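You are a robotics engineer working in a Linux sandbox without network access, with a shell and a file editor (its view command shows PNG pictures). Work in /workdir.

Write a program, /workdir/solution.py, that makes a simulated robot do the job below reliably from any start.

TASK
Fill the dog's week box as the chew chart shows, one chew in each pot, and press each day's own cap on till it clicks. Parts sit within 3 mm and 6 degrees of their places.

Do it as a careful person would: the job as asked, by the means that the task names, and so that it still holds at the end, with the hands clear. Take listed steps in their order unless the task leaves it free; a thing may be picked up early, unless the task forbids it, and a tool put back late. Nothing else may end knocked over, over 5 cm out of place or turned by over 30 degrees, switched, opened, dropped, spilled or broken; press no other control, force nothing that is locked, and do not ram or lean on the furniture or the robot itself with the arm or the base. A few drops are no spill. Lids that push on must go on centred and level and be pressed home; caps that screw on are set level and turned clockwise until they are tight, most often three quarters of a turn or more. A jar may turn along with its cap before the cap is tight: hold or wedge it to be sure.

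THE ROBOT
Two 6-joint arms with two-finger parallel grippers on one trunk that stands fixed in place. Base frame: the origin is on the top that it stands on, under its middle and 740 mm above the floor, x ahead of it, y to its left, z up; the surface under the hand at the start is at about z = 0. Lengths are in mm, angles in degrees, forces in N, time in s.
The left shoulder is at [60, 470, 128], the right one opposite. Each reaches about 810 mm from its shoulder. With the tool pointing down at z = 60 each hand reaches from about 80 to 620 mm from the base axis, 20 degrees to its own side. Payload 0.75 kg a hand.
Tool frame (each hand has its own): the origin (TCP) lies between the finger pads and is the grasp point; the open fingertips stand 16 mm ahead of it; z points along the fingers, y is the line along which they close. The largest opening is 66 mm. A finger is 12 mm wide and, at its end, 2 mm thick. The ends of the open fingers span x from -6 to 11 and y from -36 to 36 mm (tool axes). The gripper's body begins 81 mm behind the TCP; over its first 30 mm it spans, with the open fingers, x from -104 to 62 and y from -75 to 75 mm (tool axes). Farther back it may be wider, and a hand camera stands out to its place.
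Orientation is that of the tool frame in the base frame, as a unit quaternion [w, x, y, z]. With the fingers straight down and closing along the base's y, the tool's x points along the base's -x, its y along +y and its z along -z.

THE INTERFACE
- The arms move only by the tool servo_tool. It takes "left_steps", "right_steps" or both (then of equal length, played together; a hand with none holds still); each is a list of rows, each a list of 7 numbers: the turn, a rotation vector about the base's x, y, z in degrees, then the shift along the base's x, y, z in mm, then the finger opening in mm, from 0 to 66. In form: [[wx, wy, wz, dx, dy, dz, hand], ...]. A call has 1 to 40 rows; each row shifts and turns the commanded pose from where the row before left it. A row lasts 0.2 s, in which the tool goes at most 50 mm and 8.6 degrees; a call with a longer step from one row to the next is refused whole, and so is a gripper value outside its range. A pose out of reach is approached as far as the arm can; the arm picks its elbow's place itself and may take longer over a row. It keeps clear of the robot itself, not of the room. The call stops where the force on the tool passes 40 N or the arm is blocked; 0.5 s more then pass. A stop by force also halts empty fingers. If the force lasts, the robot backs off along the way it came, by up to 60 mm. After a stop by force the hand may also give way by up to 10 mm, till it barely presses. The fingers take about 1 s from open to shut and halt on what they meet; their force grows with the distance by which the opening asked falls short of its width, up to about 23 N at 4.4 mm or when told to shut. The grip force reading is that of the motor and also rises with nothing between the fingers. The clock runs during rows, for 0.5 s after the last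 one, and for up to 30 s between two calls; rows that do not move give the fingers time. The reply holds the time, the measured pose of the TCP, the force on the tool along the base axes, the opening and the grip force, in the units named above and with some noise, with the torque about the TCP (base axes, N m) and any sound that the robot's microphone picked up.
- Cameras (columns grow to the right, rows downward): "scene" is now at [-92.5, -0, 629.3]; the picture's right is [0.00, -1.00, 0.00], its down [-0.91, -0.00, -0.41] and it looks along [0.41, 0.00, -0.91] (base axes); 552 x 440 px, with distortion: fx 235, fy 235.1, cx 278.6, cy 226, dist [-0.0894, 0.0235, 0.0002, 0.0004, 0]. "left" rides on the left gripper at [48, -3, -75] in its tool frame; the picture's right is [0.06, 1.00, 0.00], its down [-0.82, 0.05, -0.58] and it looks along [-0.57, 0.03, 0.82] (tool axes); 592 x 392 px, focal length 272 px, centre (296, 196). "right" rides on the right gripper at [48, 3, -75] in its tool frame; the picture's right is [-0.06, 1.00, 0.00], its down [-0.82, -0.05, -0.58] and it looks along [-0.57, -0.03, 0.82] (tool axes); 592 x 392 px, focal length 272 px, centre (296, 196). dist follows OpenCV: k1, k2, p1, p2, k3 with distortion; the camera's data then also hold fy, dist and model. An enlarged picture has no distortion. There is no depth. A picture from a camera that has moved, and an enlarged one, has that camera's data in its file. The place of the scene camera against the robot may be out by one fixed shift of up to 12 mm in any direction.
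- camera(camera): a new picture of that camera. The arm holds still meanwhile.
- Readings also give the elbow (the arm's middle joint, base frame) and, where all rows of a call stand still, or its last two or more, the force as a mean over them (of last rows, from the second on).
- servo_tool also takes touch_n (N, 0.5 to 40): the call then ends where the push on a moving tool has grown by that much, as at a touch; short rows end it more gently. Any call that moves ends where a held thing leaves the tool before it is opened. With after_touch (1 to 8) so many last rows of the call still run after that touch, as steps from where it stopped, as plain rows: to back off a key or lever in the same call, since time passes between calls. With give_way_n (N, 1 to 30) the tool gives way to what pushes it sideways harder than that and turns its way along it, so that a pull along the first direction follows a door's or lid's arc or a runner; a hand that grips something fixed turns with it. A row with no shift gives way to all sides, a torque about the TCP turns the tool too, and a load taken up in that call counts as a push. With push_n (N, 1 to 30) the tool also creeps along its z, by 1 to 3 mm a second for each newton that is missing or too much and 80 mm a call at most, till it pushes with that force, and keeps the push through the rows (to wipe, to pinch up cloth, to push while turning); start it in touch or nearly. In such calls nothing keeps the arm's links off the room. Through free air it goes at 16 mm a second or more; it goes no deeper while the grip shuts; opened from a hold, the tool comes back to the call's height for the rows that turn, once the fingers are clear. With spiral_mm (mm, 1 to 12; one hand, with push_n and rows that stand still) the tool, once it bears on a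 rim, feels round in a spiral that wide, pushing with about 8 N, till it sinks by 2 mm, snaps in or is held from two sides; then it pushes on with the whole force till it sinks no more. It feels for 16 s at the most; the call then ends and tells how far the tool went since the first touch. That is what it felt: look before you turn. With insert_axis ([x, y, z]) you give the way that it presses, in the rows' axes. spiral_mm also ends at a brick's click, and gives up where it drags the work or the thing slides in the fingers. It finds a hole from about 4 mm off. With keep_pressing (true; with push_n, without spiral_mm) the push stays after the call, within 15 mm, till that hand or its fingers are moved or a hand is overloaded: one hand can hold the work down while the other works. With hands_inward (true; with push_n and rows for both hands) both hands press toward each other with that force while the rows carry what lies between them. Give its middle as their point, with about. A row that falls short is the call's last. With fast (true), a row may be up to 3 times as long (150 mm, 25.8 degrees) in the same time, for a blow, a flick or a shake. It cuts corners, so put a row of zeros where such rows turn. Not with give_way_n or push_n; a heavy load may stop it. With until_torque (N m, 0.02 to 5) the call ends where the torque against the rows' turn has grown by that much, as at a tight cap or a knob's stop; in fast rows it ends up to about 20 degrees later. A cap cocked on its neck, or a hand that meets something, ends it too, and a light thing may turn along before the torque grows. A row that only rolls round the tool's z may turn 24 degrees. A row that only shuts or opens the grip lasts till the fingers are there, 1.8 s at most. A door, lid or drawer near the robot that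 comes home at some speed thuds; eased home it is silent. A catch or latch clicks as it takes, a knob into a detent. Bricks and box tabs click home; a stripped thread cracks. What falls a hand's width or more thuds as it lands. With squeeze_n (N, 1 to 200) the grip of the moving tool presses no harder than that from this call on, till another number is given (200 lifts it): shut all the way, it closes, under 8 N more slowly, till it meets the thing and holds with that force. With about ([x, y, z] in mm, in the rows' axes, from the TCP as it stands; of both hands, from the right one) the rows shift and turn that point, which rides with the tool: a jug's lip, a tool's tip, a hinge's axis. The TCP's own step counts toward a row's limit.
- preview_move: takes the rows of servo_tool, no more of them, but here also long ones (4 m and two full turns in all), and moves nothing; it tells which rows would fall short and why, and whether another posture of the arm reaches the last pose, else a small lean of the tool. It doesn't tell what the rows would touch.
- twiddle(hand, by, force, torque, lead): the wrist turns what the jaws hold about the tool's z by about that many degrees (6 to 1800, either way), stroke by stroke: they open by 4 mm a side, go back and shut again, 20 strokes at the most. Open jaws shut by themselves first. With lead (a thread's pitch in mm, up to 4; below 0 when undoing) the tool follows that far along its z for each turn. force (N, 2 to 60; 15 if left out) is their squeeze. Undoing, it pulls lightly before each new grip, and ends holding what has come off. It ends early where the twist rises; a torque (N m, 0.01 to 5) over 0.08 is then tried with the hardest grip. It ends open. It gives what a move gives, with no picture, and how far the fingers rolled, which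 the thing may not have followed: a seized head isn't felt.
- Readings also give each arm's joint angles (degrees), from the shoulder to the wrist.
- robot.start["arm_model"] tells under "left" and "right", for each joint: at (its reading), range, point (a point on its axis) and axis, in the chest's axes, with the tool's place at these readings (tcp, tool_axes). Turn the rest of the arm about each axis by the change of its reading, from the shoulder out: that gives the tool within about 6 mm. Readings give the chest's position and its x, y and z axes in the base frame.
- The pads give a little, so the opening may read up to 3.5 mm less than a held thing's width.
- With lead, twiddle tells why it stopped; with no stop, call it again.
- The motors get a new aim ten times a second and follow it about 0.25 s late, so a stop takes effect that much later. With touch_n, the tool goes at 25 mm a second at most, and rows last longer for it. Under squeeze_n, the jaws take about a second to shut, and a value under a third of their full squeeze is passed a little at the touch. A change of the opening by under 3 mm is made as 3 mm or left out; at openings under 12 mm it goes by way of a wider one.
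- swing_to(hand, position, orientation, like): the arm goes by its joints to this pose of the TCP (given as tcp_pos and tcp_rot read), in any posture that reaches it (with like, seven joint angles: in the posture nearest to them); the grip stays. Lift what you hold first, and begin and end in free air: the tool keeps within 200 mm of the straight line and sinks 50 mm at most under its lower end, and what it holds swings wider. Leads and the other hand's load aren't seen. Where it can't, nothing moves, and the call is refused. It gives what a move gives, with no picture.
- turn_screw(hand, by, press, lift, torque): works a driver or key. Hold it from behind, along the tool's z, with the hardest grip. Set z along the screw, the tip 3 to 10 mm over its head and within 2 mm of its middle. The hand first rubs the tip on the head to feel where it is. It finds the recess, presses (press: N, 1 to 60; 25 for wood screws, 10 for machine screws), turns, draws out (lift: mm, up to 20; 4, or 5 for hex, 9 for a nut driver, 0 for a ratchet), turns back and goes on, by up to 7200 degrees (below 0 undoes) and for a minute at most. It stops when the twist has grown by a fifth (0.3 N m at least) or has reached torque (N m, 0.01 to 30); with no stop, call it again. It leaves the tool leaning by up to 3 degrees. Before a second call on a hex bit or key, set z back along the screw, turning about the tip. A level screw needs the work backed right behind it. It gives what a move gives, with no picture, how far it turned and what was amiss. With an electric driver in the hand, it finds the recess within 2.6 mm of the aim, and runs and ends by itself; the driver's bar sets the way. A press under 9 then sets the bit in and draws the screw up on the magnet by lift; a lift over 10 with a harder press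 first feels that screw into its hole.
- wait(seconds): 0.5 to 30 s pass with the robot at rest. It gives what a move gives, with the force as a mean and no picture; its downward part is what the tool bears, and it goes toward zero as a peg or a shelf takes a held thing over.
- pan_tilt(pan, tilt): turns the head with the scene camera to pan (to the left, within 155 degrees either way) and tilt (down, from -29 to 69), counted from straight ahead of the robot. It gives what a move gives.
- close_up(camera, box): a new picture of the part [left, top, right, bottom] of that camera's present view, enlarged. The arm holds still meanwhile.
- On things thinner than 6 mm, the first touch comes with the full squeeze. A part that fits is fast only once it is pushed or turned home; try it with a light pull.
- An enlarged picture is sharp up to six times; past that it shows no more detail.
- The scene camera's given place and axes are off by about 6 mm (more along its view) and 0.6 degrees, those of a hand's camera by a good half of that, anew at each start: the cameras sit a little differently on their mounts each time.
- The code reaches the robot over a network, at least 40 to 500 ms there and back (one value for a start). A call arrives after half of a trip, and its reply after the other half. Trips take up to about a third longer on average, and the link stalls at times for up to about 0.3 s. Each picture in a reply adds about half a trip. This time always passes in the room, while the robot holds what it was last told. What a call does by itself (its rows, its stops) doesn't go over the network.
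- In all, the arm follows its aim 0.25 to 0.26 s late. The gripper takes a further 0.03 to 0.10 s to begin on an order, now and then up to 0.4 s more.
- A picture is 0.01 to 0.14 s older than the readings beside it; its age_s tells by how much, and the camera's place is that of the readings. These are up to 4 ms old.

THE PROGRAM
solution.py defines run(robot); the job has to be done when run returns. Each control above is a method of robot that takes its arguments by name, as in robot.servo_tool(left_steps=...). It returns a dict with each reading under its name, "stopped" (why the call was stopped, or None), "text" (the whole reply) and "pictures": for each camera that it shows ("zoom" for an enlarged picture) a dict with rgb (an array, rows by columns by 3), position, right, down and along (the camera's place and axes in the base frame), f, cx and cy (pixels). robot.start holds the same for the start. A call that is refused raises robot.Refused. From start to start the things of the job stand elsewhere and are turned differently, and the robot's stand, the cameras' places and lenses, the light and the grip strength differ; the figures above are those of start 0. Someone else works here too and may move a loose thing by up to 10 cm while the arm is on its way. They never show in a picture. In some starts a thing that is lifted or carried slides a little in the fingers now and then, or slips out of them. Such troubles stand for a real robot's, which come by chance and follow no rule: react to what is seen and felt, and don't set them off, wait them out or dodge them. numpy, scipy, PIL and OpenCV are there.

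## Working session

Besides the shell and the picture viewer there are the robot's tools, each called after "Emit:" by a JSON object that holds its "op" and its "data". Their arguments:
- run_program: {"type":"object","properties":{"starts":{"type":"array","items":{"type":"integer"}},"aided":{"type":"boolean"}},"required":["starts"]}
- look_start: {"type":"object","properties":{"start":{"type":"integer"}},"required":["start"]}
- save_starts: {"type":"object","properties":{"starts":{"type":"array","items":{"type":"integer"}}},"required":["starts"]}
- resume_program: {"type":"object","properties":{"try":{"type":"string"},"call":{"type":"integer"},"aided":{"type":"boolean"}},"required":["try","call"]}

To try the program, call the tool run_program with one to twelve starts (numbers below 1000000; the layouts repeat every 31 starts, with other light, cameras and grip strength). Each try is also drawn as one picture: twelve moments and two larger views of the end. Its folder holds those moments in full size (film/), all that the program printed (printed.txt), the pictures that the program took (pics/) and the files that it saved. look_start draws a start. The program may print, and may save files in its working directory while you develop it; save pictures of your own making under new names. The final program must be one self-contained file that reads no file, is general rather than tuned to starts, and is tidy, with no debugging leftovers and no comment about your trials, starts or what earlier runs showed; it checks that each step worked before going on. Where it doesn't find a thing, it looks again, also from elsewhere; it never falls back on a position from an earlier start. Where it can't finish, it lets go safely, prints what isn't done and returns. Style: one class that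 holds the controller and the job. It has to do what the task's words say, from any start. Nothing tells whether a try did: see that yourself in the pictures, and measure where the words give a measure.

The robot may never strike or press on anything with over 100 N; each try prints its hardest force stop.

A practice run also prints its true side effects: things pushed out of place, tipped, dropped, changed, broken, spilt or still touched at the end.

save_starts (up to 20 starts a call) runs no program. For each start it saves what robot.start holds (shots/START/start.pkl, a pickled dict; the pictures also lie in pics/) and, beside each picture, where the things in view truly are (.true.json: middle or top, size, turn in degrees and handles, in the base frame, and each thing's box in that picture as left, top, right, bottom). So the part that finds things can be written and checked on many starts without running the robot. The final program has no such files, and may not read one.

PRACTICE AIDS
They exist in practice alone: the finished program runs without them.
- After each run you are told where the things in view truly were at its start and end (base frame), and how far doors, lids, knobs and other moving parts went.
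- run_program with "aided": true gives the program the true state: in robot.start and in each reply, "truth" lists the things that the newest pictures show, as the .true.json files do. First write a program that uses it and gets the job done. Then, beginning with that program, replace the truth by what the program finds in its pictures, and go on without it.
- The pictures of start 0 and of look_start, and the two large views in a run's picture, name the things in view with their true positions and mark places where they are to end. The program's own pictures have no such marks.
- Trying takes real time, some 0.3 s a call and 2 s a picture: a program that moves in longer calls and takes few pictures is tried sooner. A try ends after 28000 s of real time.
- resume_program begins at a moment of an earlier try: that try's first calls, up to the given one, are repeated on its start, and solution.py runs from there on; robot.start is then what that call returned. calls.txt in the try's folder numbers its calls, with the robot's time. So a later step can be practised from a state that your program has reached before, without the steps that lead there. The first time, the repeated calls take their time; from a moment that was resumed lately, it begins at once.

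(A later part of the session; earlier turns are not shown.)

```bash
cd /workdir && ls && wc -l src/* && cat src/a_geom.py
```

```text
__pycache__
dev
pics
runs
shots
solution.py
src
src_v1
start0
  201 src/a_geom.py
  461 src/b_vision.py
  816 src/c_job.py
 1478 total
"""Fill the dog's week box as the chew chart shows and press each day's cap on.

Lengths are in mm, angles in radians and poses are 4 x 4 matrices. The world frame is the robot's
base frame with the table top at z = 0.
"""
from collections import Counter
from functools import lru_cache
from types import SimpleNamespace

import cv2
import numpy as np
from scipy.ndimage import gaussian_filter1d, uniform_filter1d
from scipy.spatial.transform import Rotation

DEG = np.pi / 180
DAYS = ("sunday", "monday", "tuesday", "wednesday", "thursday", "friday", "saturday")
# Each chew's number of sides, its width across them and the radius of its corners.
CHEWS = {"flea": (4, 16.2, 2.5), "joint": (4, 18.0, 9.0), "skin": (6, 17.0, 2.5)}

# The week box in its own frame: x runs from Sunday to Saturday, the labels lie toward -y.
POT_PITCH, POT_Y, POT_RADIUS, POT_BORE, POT_TOP = 46.0, 11.3, 18.0, 15.0, 36.0
BOARD_HALF, BOARD_TOP, LABEL_Y = (170.0, 42.5), 14.4, -26.75
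# Caps and chews are equally high; a cap that is on has its lower edge at CAP_SEAT.
HEIGHT, CAP_RADIUS, CAP_SEAT = 16.0, 21.5, 28.0
DISH_HALF, DISH_FLOOR = (100.0, 75.0), 4.0
CHART_SIZE, CHART_LEAN, CHART_DEPTH = (420.0, 300.0), 30 * DEG, 193.0

# The point between the fingertips and the one at which things are held, in the tool's frame.
TIP, GRIP = np.array([3.7, 0.0, 16.0]), np.array([3.7, 0.0, 11.0])
# For each kind of thing: how high it is gripped, the opening before that, the squeeze and the widths it may read.
HOLDS = {"chew": SimpleNamespace(height=13.5, opening=36.0, squeeze=3.5, widths=(11, 24)),
         "cap": SimpleNamespace(height=9.5, opening=62.0, squeeze=200, widths=(36, 47))}
CARRY_HEIGHT, LOOK_HEIGHT = 70.0, 85.0
LEANS, YAWS = np.arange(-30, 31, 10) * DEG, np.arange(0, 360, 15) * DEG
# The range in which each joint is used, and the width of the band in which its ends are shunned.
JOINT_RANGE = np.array([[-140, -60, 26, -75, 14, -165], [140, 79, 160, 75, 122, 165]]) * DEG
JOINT_MARGIN = np.array([3, 1.5, 6, 10, 5, 12]) * DEG
# The effort of a pose that just touches something or has a joint at the end of its range.
TOO_TIGHT = 6.0
# For each joint: how far it trails its command, how much that varies, its stiffness and how unsure its reading is.
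FRICTION = np.array([0.13, 1.1, 0.45, 0.1, 0.22, 0.15]) * DEG
SCATTER = np.array([0.1, 0.22, 0.27, 0.13, 0.2, 0.15]) * DEG
STIFFNESS = np.array([100, 280, 420, 25, 60, 20]) * 1000.0
JOINT_DOUBT = np.array([1.0, 1.0, 1.2, 3.0, 2.0, 3.0]) * DEG

# The mat's colour in white light, and for each other colour its hue (degrees) and least and most saturation.
MAT = (56, 72, 65)
COLOURS = {
    "grey": (0, -0.04, 0.04), "wood": (66, 0.17, 0.33),
    "sunday": (32, 0.42, 1), "monday": (53, 0.38, 1), "tuesday": (82, 0.29, 1), "wednesday": (147, 0.24, 1),
    "thursday": (-148, 0.23, 1), "friday": (-107, 0.27, 1), "saturday": (-68, 0.19, 1),
    "flea": (32, 0.22, 1), "joint": (50, 0.11, 0.38), "skin": (120, 0.13, 1),
}


# ---------------------------------------------------------------- poses and the arm's geometry

def rot(vector):
    return cv2.Rodrigues(np.array(vector, float))[0]


def rot_y(angle):
    c, s = np.cos(angle), np.sin(angle)
    return np.array([[c, 0, s], [0, 1, 0], [-s, 0, c]])


def rot_z(angle):
    c, s = np.cos(angle), np.sin(angle)
    return np.array([[c, -s, 0], [s, c, 0], [0, 0, 1]])


def turn_of(axes):
    return Rotation.from_matrix(axes).as_rotvec()


def wrap(angle, period=2 * np.pi):
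    return (angle + period / 2) % period - period / 2


def pose(axes=np.eye(3), place=(0, 0, 0)):
    matrix = np.eye(4)
    matrix[:3, :3], matrix[:3, 3] = axes, place
    return matrix


def inv(matrix):
    return pose(matrix[:3, :3].T, -matrix[:3, :3].T @ matrix[:3, 3])


def apply(matrix, points):
    return np.asarray(points) @ matrix[:3, :3].T + matrix[:3, 3]


def small_pose(step):
    """The pose of a step (shift, rotation vector)."""
    return pose(rot(step[3:]), step[:3])


def step_of(matrix):
    return np.r_[matrix[:3, 3], turn_of(matrix[:3, :3])]


def tool_axes(yaw, lean=0.0):
    """Fingers down, the camera looking toward yaw, leaning that way about the closing line."""
    return rot_z(yaw) @ rot_y(np.pi - lean)


def stance_pose(stance):
    """The tool's pose for a stance: the grip point's x, y and z, then the tool's yaw and lean."""
    axes = tool_axes(*stance[3:])
    return pose(axes, stance[:3] - axes @ GRIP)


def stance_of(tool):
    yaw = np.arctan2(-tool[0, 1], tool[1, 1])
    ahead = rot_z(-yaw) @ tool[:3, 2]
    return np.r_[apply(tool, GRIP), yaw, np.arctan2(ahead[0], -ahead[2])]


def at_height(stance, z):
    return np.r_[stance[:2], z, stance[3:]]


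def yaw_of(matrix):
    return np.arctan2(matrix[1, 0], matrix[0, 0])


def tilt_of(matrix):
    return np.arccos(np.clip(matrix[2, 2], -1, 1))


def forward(arm, q):
    axes = rot_z(q[0]) @ rot_y(q[1])
    place = arm.shoulder + arm.links[0] * axes[:, 2]
    axes = axes @ rot_y(q[2])
    place = place + arm.links[1] * axes[:, 2]
    axes = axes @ rot_z(q[3]) @ rot_y(q[4]) @ rot_z(q[5])
    return pose(axes, place + arm.links[2] * axes[:, 2])


def inverse(arm, tool):
    """Waist, shoulder, elbow, forearm roll, wrist and tool roll; out of reach, the elbow is straight."""
    upper, fore, hand = arm.links
    wrist = tool[:3, 3] - hand * tool[:3, 2] - arm.shoulder
    bend = np.arccos(np.clip((wrist @ wrist - upper ** 2 - fore ** 2) / (2 * upper * fore), -1, 1))
    waist = np.arctan2(wrist[1], wrist[0])
    shoulder = np.arctan2(np.hypot(*wrist[:2]), wrist[2]) - np.arctan2(fore * np.sin(bend), upper + fore * np.cos(bend))
    rest = (rot_z(waist) @ rot_y(shoulder + bend)).T @ tool[:3, :3]
    return np.array([waist, shoulder, bend, np.arctan2(rest[1, 2], rest[0, 2]),
                     np.arccos(np.clip(rest[2, 2], -1, 1)), np.arctan2(rest[2, 1], -rest[2, 0])])


def point_slopes(arm, q, point=(0, 0, 0)):
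    """The shift of a point of the tool and the tool's turn (base axes) for a unit turn of each joint."""
    here, columns = forward(arm, q), []
    for nudge in np.eye(6) * 1e-4:
        there = forward(arm, q + nudge)
        turn = there[:3, :3] @ here[:3, :3].T
        columns.append([*(apply(there, point) - apply(here, point)), turn[2, 1], turn[0, 2], turn[1, 0]])
    return np.array(columns).T / 1e-4


def sag(q):
    """What the command must add for the arm's weight."""
    return np.array([0, -2 * DEG * np.sin(q[1]), 0, 0, 0, 0])


def read_pose(reply, name):
    return pose(Rotation.from_quat(np.roll(reply[name + "_tcp_rot"], -1)).as_matrix(), reply[name + "_tcp_pos"])


def picture_pose(picture):
    left, _, right = np.linalg.svd(np.c_[picture["right"], picture["down"], picture["along"]])
    return pose(left @ right, picture["position"])


@lru_cache
def hand_points(opening):
    """Points on the fingers, the gripper's body and the wrist, in the tool's frame."""
    fingers = [(x, side * (opening / 2 + y), 16 - back) for back in (0, 5, 10, 17, 27, 42, 65) for side in (-1, 1)
               for x in (-1.2 - 0.36 * back, 3.7, 8.7 + 0.2 * back) for y in (0.06 * back, min(2.5 + 0.44 * back, 29))]
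    body = [(x, y, z) for x in np.linspace(-104, 62, 7) for y in np.linspace(-75, 75, 7) for z in (-81, -111)]
    return np.vstack([fingers, body] + [ring(50, z, 8) for z in (-150, -190, -230)])


def block(place, half, radius, top, margin, slope=0.0):
    """An obstacle: an upright block with rounded corners round a pose, whose top may rise along its y."""
    return [*place[:2, 3], yaw_of(place), *np.maximum(np.array(half) - radius, 0), radius, top, slope, margin]


def post(place, radius, top, margin):
    return block(pose(place=(*place[:2], 0)), (0, 0), radius, top, margin)


def gaps(points, obstacles):
    """How far each point lies beside each obstacle, and how far above it."""
    x, y, yaw, half_x, half_y, radius, top, slope = obstacles.T[:8, :, None]
    local = (points[:, 0] - x + 1j * (points[:, 1] - y)) * np.exp(-1j * yaw)
    beside = np.hypot(np.maximum(np.abs(local.real) - half_x, 0), np.maximum(np.abs(local.imag) - half_y, 0)) - radius
    return beside, (points[:, 2] - top - slope * local.imag) / np.hypot(1, slope)
```

```bash
cd /workdir && cat src/b_vision.py
```

```text
# ---------------------------------------------------------------- shapes

def ring(radius, z, sides=48, middle=(0, 0)):
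    angles = np.arange(sides) * 2 * np.pi / sides
    return np.c_[middle[0] + radius * np.cos(angles), middle[1] + radius * np.sin(angles), np.full(sides, z)]


def rounded(half, corner, z, middle=(0, 0)):
    """The border of a level rectangle with rounded corners."""
    arc = ring(corner, z, 24) @ rot_z(np.pi / 24).T
    arc[:, :2] += np.sign(arc[:, :2]) * (np.array(half) - corner) + middle
    return arc


def pot_middle(day, z=POT_TOP):
    return np.array([(day - 3) * POT_PITCH, POT_Y, z])


def cap_shape():
    """A cap with the middle of its lower edge at the origin."""
    return np.vstack([ring(CAP_RADIUS, 0), ring(CAP_RADIUS, HEIGHT - 1.5), ring(CAP_RADIUS - 1.5, HEIGHT)])


def chew_shape(kind):
    """A chew with the middle of its foot at the origin and, if it has flat sides, one facing y."""
    sides, width, corner = CHEWS[kind]

    def level(z, inset):
        arcs = ring(corner - inset, z, 24) @ rot_z(np.pi / 24).T
        bearings = (np.floor((np.arange(24) + 0.5) * sides / 24 - sides / 4) + sides / 4 + 0.5) * 2 * np.pi / sides
        return arcs + np.c_[np.cos(bearings), np.sin(bearings), 0 * bearings] * (width / 2 - corner) / np.cos(np.pi / sides)
    return np.vstack([level(0, 1), level(1.2, 0), level(HEIGHT - 1.2, 0), level(HEIGHT, 1)])


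def on_chart(points):
    """Points of the sheet (from its top left corner, right and down) in the chart's frame."""
    points = np.asarray(points, float)
    up = CHART_SIZE[1] - points[..., 1]
    return np.stack([points[..., 0] - CHART_SIZE[0] / 2, up * np.sin(CHART_LEAN), 2 + up * np.cos(CHART_LEAN)], -1)


def chart_row(day):
    return 57 + 36.85 * day


def chart_parts():
    sheet = on_chart([(x, y) for x in (0, CHART_SIZE[0]) for y in (0, CHART_SIZE[1])])
    return [(sheet, "grey")] + [(on_chart(rounded((41.5, 15.2), 7, 0, (58.2, chart_row(day)))), DAYS[day]) for day in range(7)]


def fingertip_outline(side, opening):
    """The corners of a fingertip's outline as the hand's camera sees it."""
    corners = np.array([(11.5, 9.8, 2), (8.7, 1.85, 16), (8.7, 0, 16), (-1.2, 0, 16), (-6.2, 0.85, 2)])
    return (corners + (0, opening / 2, 0)) * (1, side, 1)


def finger_shape(side, opening):
    root = np.array([(20, 5, -40), (20, 29, -40), (-25, 4, -49), (-25, 29, -49)])
    return np.vstack([fingertip_outline(side, opening), (root + (0, opening / 2, 0)) * (1, side, 1)])


def box_parts(eye, capped=()):
    """The week box as convex (points, colour) parts, those first that are covered when seen from eye."""
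    board = [rounded((BOARD_HALF[0] - inset, BOARD_HALF[1] - inset), 4 - inset, z)
             for z, inset in ((0, 2), (2, 0), (BOARD_TOP - 2.4, 0), (BOARD_TOP - 1, 0.6), (BOARD_TOP - 0.4, 2))]
    sides = [(x, y, z) for x in np.linspace(-160, 160, 9) for y in (-BOARD_HALF[1], BOARD_HALF[1]) for z in (2, 12)]
    parts = [(np.vstack(board + [sides]), "wood")]
    parts += [(rounded((20, 10), 5, BOARD_TOP, (pot_middle(day)[0], LABEL_Y)), DAYS[day]) for day in range(7)]
    for day in sorted(range(7), key=lambda day: -abs(pot_middle(day)[0] - eye[0])):
        levels = ((POT_RADIUS, BOARD_TOP - 0.4), (POT_RADIUS, POT_TOP - 0.7), (POT_RADIUS - 0.7, POT_TOP))
        parts.append((np.vstack([ring(r, z, 48, pot_middle(day)) for r, z in levels]), "grey"))
        if day in capped:
            parts.append((cap_shape() + pot_middle(day, CAP_SEAT), DAYS[day]))
    return parts


_DBG = []  # DEV
# ---------------------------------------------------------------- pictures

def tint(rgb):
    """A colour without its brightness, so that shadows do not change it."""
    rgb = np.asarray(rgb, np.float32)
    red, green, blue = rgb[..., 0], rgb[..., 1], rgb[..., 2]
    total = red + green + blue + 10
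    return np.stack([(red - green) / total, (red + green - 2 * blue) / (1.73 * total)], -1)


def likeness(tints, colour, glare=0.0):
    """How well the tints agree with a colour, from 0 to 1; glare may take that share of its saturation."""
    hue, least, most = COLOURS[colour]
    least *= 1 - glare
    along, aside = np.moveaxis(tints @ rot_z(hue * DEG)[:2, :2].astype(np.float32), -1, 0)
    paler, deeper = np.maximum(least - along, 0) / max(0.3 * least, 0.025), np.maximum(along - most, 0) / 0.04
    return np.exp(-(paler ** 2 + deeper ** 2 + (aside / (0.035 + 0.07 * np.abs(along))) ** 2) / 2)


def white_balance(picture):
    """Channel gains that give the mat, the commonest green in the picture, its colour in white light."""
    pixels = cv2.blur(picture["rgb"].astype(np.float32), (5, 5))[::3, ::3].reshape(-1, 3)
    pixels = pixels[(pixels[:, 1] > 40) & (pixels[:, 1] < 115) & (pixels[:, 1] > 1.1 * pixels[:, 0])]
    tints, middle = tint(pixels), tint(MAT)
    for spread in (0.06, 0.04, 0.025, 0.02, 0.02):
        weights = np.exp(-((tints - middle) ** 2).sum(1) / (2 * spread ** 2))
        middle = weights @ tints / weights.sum()
    gains = np.array(MAT) / (weights @ pixels)
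    return (gains / gains.mean()).astype(np.float32)


def make_view(picture, gains):
    rgb = picture["rgb"] * gains
    return SimpleNamespace(rgb=rgb, tints=tint(cv2.GaussianBlur(rgb, (0, 0), 0.8)), f=picture["f"],
                           centre=np.array([picture["cx"], picture["cy"]]) - 0.5,
                           size=np.array(rgb.shape[1::-1]), pose=picture_pose(picture), covers=[])


def join_tiles(tiles):
    """One wide picture from enlarged parts of a camera's view."""
    size, f, centre = (1440, 800), 600.0, (720.0, 460.0)
    wide = dict(tiles[0], f=f, cx=centre[0], cy=centre[1])
    total, weights = np.zeros((*size[::-1], 3), np.float32), np.full((*size[::-1], 1), 1e-6, np.float32)

    def lens(picture):
        inner = np.array([[picture["f"], 0, picture["cx"] - 0.5], [0, picture["f"], picture["cy"] - 0.5], [0, 0, 1]])
        return inner @ picture_pose(picture)[:3, :3].T
    for tile in tiles:
        rows, columns = (np.minimum(np.arange(count), np.arange(count)[::-1]) for count in tile["rgb"].shape[:2])
        weight = np.minimum.outer(rows, columns).astype(np.float32)[..., None] ** 2
        warp = lens(wide) @ np.linalg.inv(lens(tile))
        total += cv2.warpPerspective(tile["rgb"] * weight, warp, size)
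        weights += cv2.warpPerspective(weight, warp, size)[..., None]
    return dict(wide, rgb=total / weights)


def project(view, points):
    """Pixels of points that are given in the camera's frame."""
    return points[..., :2] / np.maximum(points[..., 2:], 1) * view.f + view.centre


def on_level(view, pixels, z):
    """World points at height z that are seen at these pixels."""
    pixels = np.asarray(pixels, float)
    rays = np.concatenate([(pixels - view.centre) / view.f, np.ones_like(pixels[..., :1])], -1) @ view.pose[:3, :3].T
    return view.pose[:3, 3] + rays * (z - view.pose[2, 3]) / np.minimum(rays[..., 2:], -1e-3)


def sample(image, pixels, outside=0.0):
    pixels = np.asarray(pixels, np.float32)
    return cv2.remap(image, pixels[..., 0], pixels[..., 1], cv2.INTER_LINEAR, borderValue=(outside,) * 4)


def silhouette(view, points):
    """Those of the points (camera frame) that make up the outline, clockwise, and their pixels."""
    points = points[points[:, 2] > 12]
    if len(points) < 3:
        return points[:0], np.zeros((0, 2))
    pixels = project(view, points)
    order = cv2.convexHull(pixels.astype(np.float32), returnPoints=False).ravel()
    return points[order], pixels[order]


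def paint(view, shapes):
    """For each pixel the number of the last shape (camera frame) that covers it, else -1."""
    owner = np.full(view.size[::-1], -1, np.int16)
    for number, points in enumerate(shapes):
        pixels = silhouette(view, points)[1]
        if len(pixels) > 2:
            cv2.fillConvexPoly(owner, np.round(pixels * 4).astype(np.int32), number, shift=2)
    return owner


def visible_border(view, parts, placing, covers, spacing):
    """Points (parts' frame) on the visible borders between colours, their outward normals and parts."""
    shapes = [apply(placing, points) for points, _ in parts]
    owner = paint(view, shapes + list(covers))
    colours = np.array([colour for _, colour in parts] + [""] * (len(covers) + 1))
    found = [(np.zeros((0, 3)), np.zeros((0, 2)), np.zeros(0, int))]
    for number, shape in enumerate(shapes):
        corners, pixels = silhouette(view, shape)
        if len(corners) < 3:
            continue
        sides = np.roll(pixels, -1, 0) - pixels
        lengths = np.hypot(*sides.T) + 1e-9
        marks = np.arange(0, lengths.sum(), spacing)
        side = np.minimum(np.searchsorted(np.cumsum(lengths), marks), len(sides) - 1)
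        share = (1 - (np.cumsum(lengths)[side] - marks) / lengths[side])[:, None]
        first, second = corners[side], np.roll(corners, -1, 0)[side]
        share = share * first[:, 2:] / (share * first[:, 2:] + (1 - share) * second[:, 2:])
        points = first + share * (second - first)
        normals = sides[side][:, ::-1] * (1, -1) / lengths[side, None]
        at = project(view, points)
        keep = ((at > 5) & (at < view.size - 6)).all(1)
        points, normals, at = points[keep], normals[keep], at[keep]
        within, beyond = (owner[tuple(np.round(at + reach * normals).astype(int).T[::-1])] for reach in (-2.5, 3.5))
        keep = (within == number) & (beyond < number) & (colours[beyond] != colours[number])
        found.append((points[keep], normals[keep], np.full(keep.sum(), number)))
    points, normals, numbers = (np.concatenate(column) for column in zip(*found))
    return apply(inv(placing), points), normals, numbers


def find_edges(view, pixels, normals, colours, reach):
    """How far along each normal its colour ends, and how clearly (0 to 1)."""
    band = 7
    offsets = np.arange(-2 * reach - band, 2 * reach + band + 1) / 2
    lines = pixels[:, None] + offsets[:, None] * normals[:, None]
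    across = normals[:, None, ::-1] * (1, -1)
    rgb = sum(sample(view.rgb, lines + side * across) for side in (-1, 0, 1)) / 3
    tints = tint(gaussian_filter1d(rgb, 1.0, axis=1))
    like = np.zeros(tints.shape[:2], np.float32)
    for colour in set(colours):
        like[colours == colour] = likeness(tints[colours == colour], colour)
    like = uniform_filter1d(like, band, axis=1)
    drop = like[:, :-band - 1] - like[:, band + 1:]
    places = offsets[(band + 1) // 2:-(band + 1) // 2]
    best = (drop * np.exp(-(places / reach) ** 2 / 2)).argmax(1)
    rows = np.arange(len(best))
    slope = np.linalg.norm(gaussian_filter1d(rgb, 1.6, axis=1, order=1), axis=2)
    near = np.abs(offsets - places[best, None]) <= 2
    peak = np.clip((slope * near).argmax(1), 1, len(offsets) - 2)
    before, top, after = slope[rows, peak - 1], slope[rows, peak], slope[rows, peak + 1]
    between = np.clip((before - after) / np.minimum(2 * (before - 2 * top + after), -1e-6), -1, 1)
    return offsets[peak] + between / 2, drop[rows, best] * ((top >= before) & (top >= after))


def fit_outline(view, parts, placing, expected, spread, covers, reaches, spacing=4.0):
    """Move the parts from their placing in the camera's frame till their outlines lie on colour borders.

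    spread is the covariance of the step from the expected placing, in the parts' frame. The result holds the
    new placing, what the picture alone tells about such a step (weight) and the share of the outline found.
    """
    colours = np.array([colour for _, colour in parts])
    prior = np.linalg.inv(spread)
    for reach in reaches:
        points, normals, numbers = visible_border(view, parts, placing, covers, spacing)
        if len(points) < 12:
            return SimpleNamespace(placing=expected, weight=np.zeros((6, 6)), share=0.0)
        pixels = project(view, apply(placing, points))
        offsets, clarity = find_edges(view, pixels, normals, colours[numbers], reach)
        edges = pixels + offsets[:, None] * normals
        for scale in (reach / 1.5, reach / 2.5, reach / 4, reach / 5):
            seen = apply(placing, points)
            misses = ((edges - project(view, seen)) * normals).sum(1)
            pull = np.c_[normals, -(normals * seen[:, :2]).sum(1) / seen[:, 2]] * view.f / seen[:, 2:]
            pull = pull @ placing[:3, :3]
            slopes = np.c_[pull, np.cross(points, pull)]
            trust = np.clip(2.5 * clarity - 0.4, 0, 1) / (1 + (misses / scale) ** 2) ** 2
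            weight = (slopes.T * trust) @ slopes / 2.5
            step = np.linalg.solve(weight + prior, slopes.T @ (trust * misses) / 2.5 - prior @ step_of(inv(expected) @ placing))
            placing = placing @ small_pose(step)
    found = (clarity > 0.25) & (np.abs(misses) < np.maximum(1.3, 0.45 * view.f / seen[:, 2]))
    labels = found[np.isin(colours[numbers], DAYS)]
    share = min(found.mean(), 1.5 * (labels.sum() + 5) / (len(labels) + 5))
    _DBG[:] = points, edges, found, misses, numbers  # DEV
    return SimpleNamespace(placing=placing, weight=weight, share=share)


def fit_cap(view, colour, expected, shifts, tilts):
    """The placing near the expected one at which a cap's rims lie on edges and its top has its colour.

    shifts and tilts tell how far it may be off. Its wall mirrors what is round it, so edges of any kind count.
    """
    rims = np.vstack([ring(CAP_RADIUS - 1.5, HEIGHT, 64), ring(CAP_RADIUS, HEIGHT - 1.5, 40), ring(CAP_RADIUS, 0, 40)])
    pixels = project(view, apply(expected, rims))
    along = project(view, apply(expected, rims @ rot_z(0.01).T)) - pixels
    facing = (rims[:, :2] * (inv(expected)[:3, 3] - rims)[:, :2]).sum(1) > 0
    covered = cv2.dilate(paint(view, view.covers), np.ones((7, 7))).astype(np.float32)
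    keep = (facing | (rims[:, 2] > 0)) & (sample(covered, pixels[None])[0] == -1)
    if keep.sum() < 20:
        return SimpleNamespace(placing=expected, score=0.0, found=False)
    down, right = (along[keep] * (-1, 1) / np.linalg.norm(along[keep], axis=1)[:, None]).T
    rows, columns = np.gradient(cv2.GaussianBlur(view.rgb, (0, 0), 0.8), axis=(0, 1))
    energy = np.dstack([(columns * columns).sum(2), (columns * rows).sum(2), (rows * rows).sum(2)])
    energy = energy / (energy[..., :1] + energy[..., 2:] + 150)
    face = likeness(view.tints, colour, 0.5).astype(np.float32)
    top, points = expected @ pose(place=(0, 0, HEIGHT)), np.vstack([ring(18, HEIGHT, 24), rims[keep]]) - (0, 0, HEIGHT)
    spread = np.r_[shifts, np.array(tilts) * DEG, 1e-4]
    random, middle, doubt = np.random.default_rng(0), np.zeros(6), np.diag(spread ** 2)
    for blur in (4, 3, 2, 2, 1.4, 1.4, 1, 0.6, 0.6, 0.3, 0.3):
        steps = random.multivariate_normal(middle, doubt, 600)
        tried = points @ Rotation.from_rotvec(steps[:, 3:]).as_matrix().transpose(0, 2, 1) + steps[:, None, :3]
        pixels = project(view, apply(top, tried))
        edges = sample(cv2.GaussianBlur(energy, (0, 0), blur), pixels[:, 24:])
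        edges = (edges * np.c_[right ** 2, 2 * right * down, down ** 2]).sum(2).mean(1)
        within = sample(face, pixels[:, :24]).mean(1)
        best = np.argsort(edges + 0.3 * within - 0.003 * np.log1p((3 * steps / spread) ** 2).sum(1))[-50:]
        middle, doubt = steps[best].mean(0), 1.5 * np.cov(steps[best].T)
    placing, edges, within = top @ small_pose(middle) @ pose(place=(0, 0, -HEIGHT)), edges[best].mean(), within[best].mean()
    _capfit(view, colour, expected, placing, edges, within)  # DEV
    return SimpleNamespace(placing=placing, score=edges + 0.3 * within, found=edges > 0.3 and within > 0.7)


def find_cap(view, colour, rough):
    """Fit a cap that lies near this placing, at any height and slant."""
    tilts = [(0, 0, 0), *ring(28 * DEG, 0, 6)]
    starts = [rough @ pose(place=(0, 0, HEIGHT)) @ pose(rot(tilt)) @ pose(place=(0, 0, -HEIGHT)) for tilt in tilts]
    fits = [fit_cap(view, colour, start, (9, 9, 9), (10, 10)) for start in starts]
    fits = [fit_cap(view, colour, fit.placing, (2, 2, 4), (5, 5)) for fit in sorted(fits, key=lambda fit: -fit.score)[:3]]
    return max(fits, key=lambda fit: fit.score)


def colour_maps(view, colours, blur):
    return {colour: cv2.GaussianBlur(likeness(view.tints, colour).astype(np.float32), (0, 0), blur) for colour in colours}


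def best_shift(view, parts, placing, covers, reach, turns):
    """The placing, shifted and turned in the parts' xy plane, at which their colours end at their borders."""
    line = np.linspace(-reach, reach, 21)
    shifts = np.array([(x, y, 0) for x in line for y in line])
    maps, best = colour_maps(view, {colour for _, colour in parts}, 1.2), (-np.inf, placing)
    for turn in turns:
        turned = placing @ pose(rot_z(turn))
        points, normals, numbers = visible_border(view, parts, turned, covers, 6.0 if len(parts) > 1 else 3.0)
        if len(points) < 12:
            continue
        colours = np.array([colour for _, colour in parts])[numbers]
        pixels = project(view, apply(turned, points + shifts[:, None]))
        scores = sum(side * sample(maps[colour], (pixels - 2.5 * side * normals)[:, colours == colour]).sum(1)
                     for colour in set(colours) for side in (1, -1)) / len(points)
        if scores.max() > best[0]:
            best = (scores.max(), turned @ pose(place=shifts[scores.argmax()]))
    return best[1]


def search_table(view, probes, xs, ys, yaws):
    """The pose on the table at which the probes (points, colour, weight) best show their colours."""
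    maps, best = colour_maps(view, {colour for _, colour, _ in probes}, 2.0), (-np.inf, None)
    places = np.array([(x, y, 0) for x in xs for y in ys])
    for yaw in yaws:
        scores = sum(weight * sample(maps[colour], project(view, apply(inv(view.pose), points @ rot_z(yaw).T + places[:, None]))).mean(1)
                     for points, colour, weight in probes)
        if scores.max() > best[0]:
            best = (scores.max(), pose(rot_z(yaw), places[scores.argmax()]))
    return best[1]


def level_pose(found, z=0.0):
    return pose(rot_z(yaw_of(found)), [*found[:2, 3], z])


def refine_on_table(view, parts, rough, least=0.4):
    placing, spread = inv(view.pose) @ rough, np.diag(np.r_[10, 10, 3, 0.4 * DEG, 0.4 * DEG, 4 * DEG] ** 2)
    fit = fit_outline(view, parts, placing, placing, spread, [], (10, 6, 4, 3))
    _log('scene fit', parts[0][1], fit.share)  # DEV
    return level_pose(view.pose @ fit.placing) if fit.share > least else None


def find_box(view, capped, last=None):
    """The week box's pose; it is looked for where it was last seen, then on the whole table."""
    def refine(rough, least):
        return refine_on_table(view, box_parts(apply(inv(rough), view.pose[:3, 3]), capped), rough, least)

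    found = None if last is None else refine(last, 0.62)
    if found is not None:
        return found
    label = np.array([(x, y, BOARD_TOP) for x in (-14, 0, 14) for y in (LABEL_Y - 7, LABEL_Y + 6)])
    board = [(x, y) for x in np.linspace(-161, 161, 8) for y in (-38, 36)] + [(x, y) for x in (-165, 165) for y in (-20, 0, 20)]
    probes = [(np.c_[board, np.full(len(board), BOARD_TOP)], "wood", 5)]
    for day in range(7):
        probes.append((label + pot_middle(day) * (1, 0, 0), DAYS[day], 0.5 if day in capped else 1))
        if day in capped:
            probes.append((ring(15, CAP_SEAT + HEIGHT, 6, pot_middle(day)), DAYS[day], 1))
    rough = search_table(view, probes, np.arange(40, 560, 8), np.arange(-400, 400, 8), np.arange(0, 360, 5) * DEG)
    return refine(rough, 0.4)


def find_chart(view):
    probes = [(on_chart([(x, chart_row(day) + y) for x in (24, 92) for y in (-8, 8)]), DAYS[day], 1) for day in range(7)]
    probes.append((on_chart([(x, y) for x in (110, 410) for y in (10, 150, 290)]), "grey", 4))
    rough = search_table(view, probes, np.arange(300, 720, 8), np.arange(-400, 400, 8), np.arange(-140, -39, 4) * DEG)
    return refine_on_table(view, chart_parts(), rough)


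def chew_shown(view, points):
    """Which chew's colour these world points have, if any."""
    tints = sample(view.tints, project(view, apply(inv(view.pose), points))[None])[0]
    shares = {kind: likeness(tints, kind).mean() for kind in CHEWS}
    kind = max(shares, key=shares.get)
    return kind if shares[kind] > 0.3 else None


def read_chart(view, chart):
    """Each day's chew, by the symbol beside the day's label."""
    return [chew_shown(view, apply(chart, on_chart(ring(6, 0, 12, (135, chart_row(day)))))) for day in range(7)]


def from_above(view, level, half, covers):
    """The view laid on the xy plane of a pose, at 2 mm a pixel, without what the covers (camera frame) hide."""
    xs, ys = np.meshgrid(*(np.arange(-reach, reach, 2.0) for reach in half))
    points = apply(level, np.dstack([xs, ys, 0 * xs]))
    pixels = project(view, apply(inv(view.pose), points))
    free = (paint(view, covers) < 0).astype(np.float32)[..., None]
    return SimpleNamespace(tints=sample(view.tints * free, pixels), points=points,
                           brightness=sample(view.rgb * free, pixels).mean(2))


def news(above, before):
    """A view from above with all left blank that looks as it did before."""
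    lighter = np.log((above.brightness + 20) / (before.brightness + 20))
    change = np.hypot(np.linalg.norm(above.tints - before.tints, axis=2) / 0.07, (lighter - np.median(lighter)) / 0.3)
    changed = cv2.morphologyEx((change > 1).astype(np.uint8), cv2.MORPH_OPEN, np.ones((3, 3), np.uint8))
    changed = cv2.morphologyEx(changed, cv2.MORPH_CLOSE, np.ones((9, 9), np.uint8))
    return SimpleNamespace(tints=above.tints * changed[..., None], points=above.points)


def find_spots(above, colour):
    """Places of things of this colour and size in a view from above, the likeliest first."""
    area = 400 if colour in CHEWS else 1900
    like = likeness(above.tints, colour)
    mask = cv2.morphologyEx((like > 0.5).astype(np.uint8), cv2.MORPH_CLOSE, np.ones((3, 3), np.uint8))
    spots = []
    for outline in cv2.findContours(mask, cv2.RETR_EXTERNAL, cv2.CHAIN_APPROX_SIMPLE)[0]:
        if cv2.contourArea(outline) * 4 < 0.15 * area:
            continue
        inside = cv2.fillConvexPoly(np.zeros_like(mask), cv2.convexHull(outline), 1) > 0
        sides = np.array(cv2.minAreaRect(outline)[1]) + 1
        quality = like[inside].mean() * np.exp(-np.log(4 * inside.sum() / area) ** 2) * min(1, 1.5 * sides.min() / sides.max())
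        if quality > 0.2:
            spots.append((quality, above.points[inside].mean(0)))
    return [place for _, place in sorted(spots, key=lambda spot: -spot[0])]


def find_dish(above):
    white = (likeness(above.tints, "grey") > 0.5) & (above.brightness > 85)
    mask = cv2.morphologyEx(white.astype(np.uint8), cv2.MORPH_CLOSE, np.ones((5, 5), np.uint8))
    for outline in sorted(cv2.findContours(mask, cv2.RETR_EXTERNAL, cv2.CHAIN_APPROX_SIMPLE)[0], key=cv2.contourArea)[::-1]:
        middle, sides, angle = cv2.minAreaRect(above.points[outline[:, 0, 1], outline[:, 0, 0], :2].astype(np.float32))
        if np.abs(np.sort(sides)[::-1] - 2 * np.array(DISH_HALF)).max() < 35:
            return pose(rot_z((angle + 90 * (sides[0] < sides[1])) * DEG), [*middle, 0])
    return None


def match_corners(view, corners, reach):
    """The shift in pixels that lays a line through these corners on edges, and how strong those are."""
    slopes = np.gradient(cv2.GaussianBlur(np.log(view.rgb + 25), (0, 0), 1.0), axis=(0, 1))
    patches = []
    for first, second in zip(corners, corners[1:]):
        length = np.linalg.norm(second - first)
        along = (second - first) / length
        edges = np.tanh(4 * np.linalg.norm(slopes[1] * along[1] - slopes[0] * along[0], axis=2)).astype(np.float32)
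        patches += [cv2.getRectSubPix(edges, (2 * reach + 1,) * 2, tuple(first + way * along))
                    for way in np.arange(0.5, length, 1.5)]
    scores = np.mean(patches, 0)
    row, column = np.unravel_index(scores[1:-1, 1:-1].argmax(), (2 * reach - 1,) * 2)
    peak = scores[row:row + 3, column:column + 3]
    between = [(a - c) / (2 * (a - 2 * b + c) - 1e-9) for a, b, c in (peak[1], peak[:, 1])]
    return np.array([column, row]) + 1 + np.clip(between, -1, 1) - reach, peak[1, 1]


def find_fingers(view, placing, opening):
    """The shift of the tool from this placing in the camera's frame, and how far to trust it."""
    slopes, misses, strengths = [], [], []
    for side in (-1, 1):
        corners = apply(placing, fingertip_outline(side, opening))
        pixels = project(view, corners)
        shift, strength = match_corners(view, pixels, int(0.08 * view.f))
        slopes.append(np.c_[np.eye(2), (view.centre - pixels[2] - shift) / view.f])
        misses.append(-slopes[-1] @ corners[2])
        strengths.append(strength)
    shift, left_over = np.linalg.lstsq(np.vstack(slopes), np.concatenate(misses), rcond=None)[:2]
    return shift, min(strengths) ** 2 / (1 + left_over.sum() ** 2)
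```

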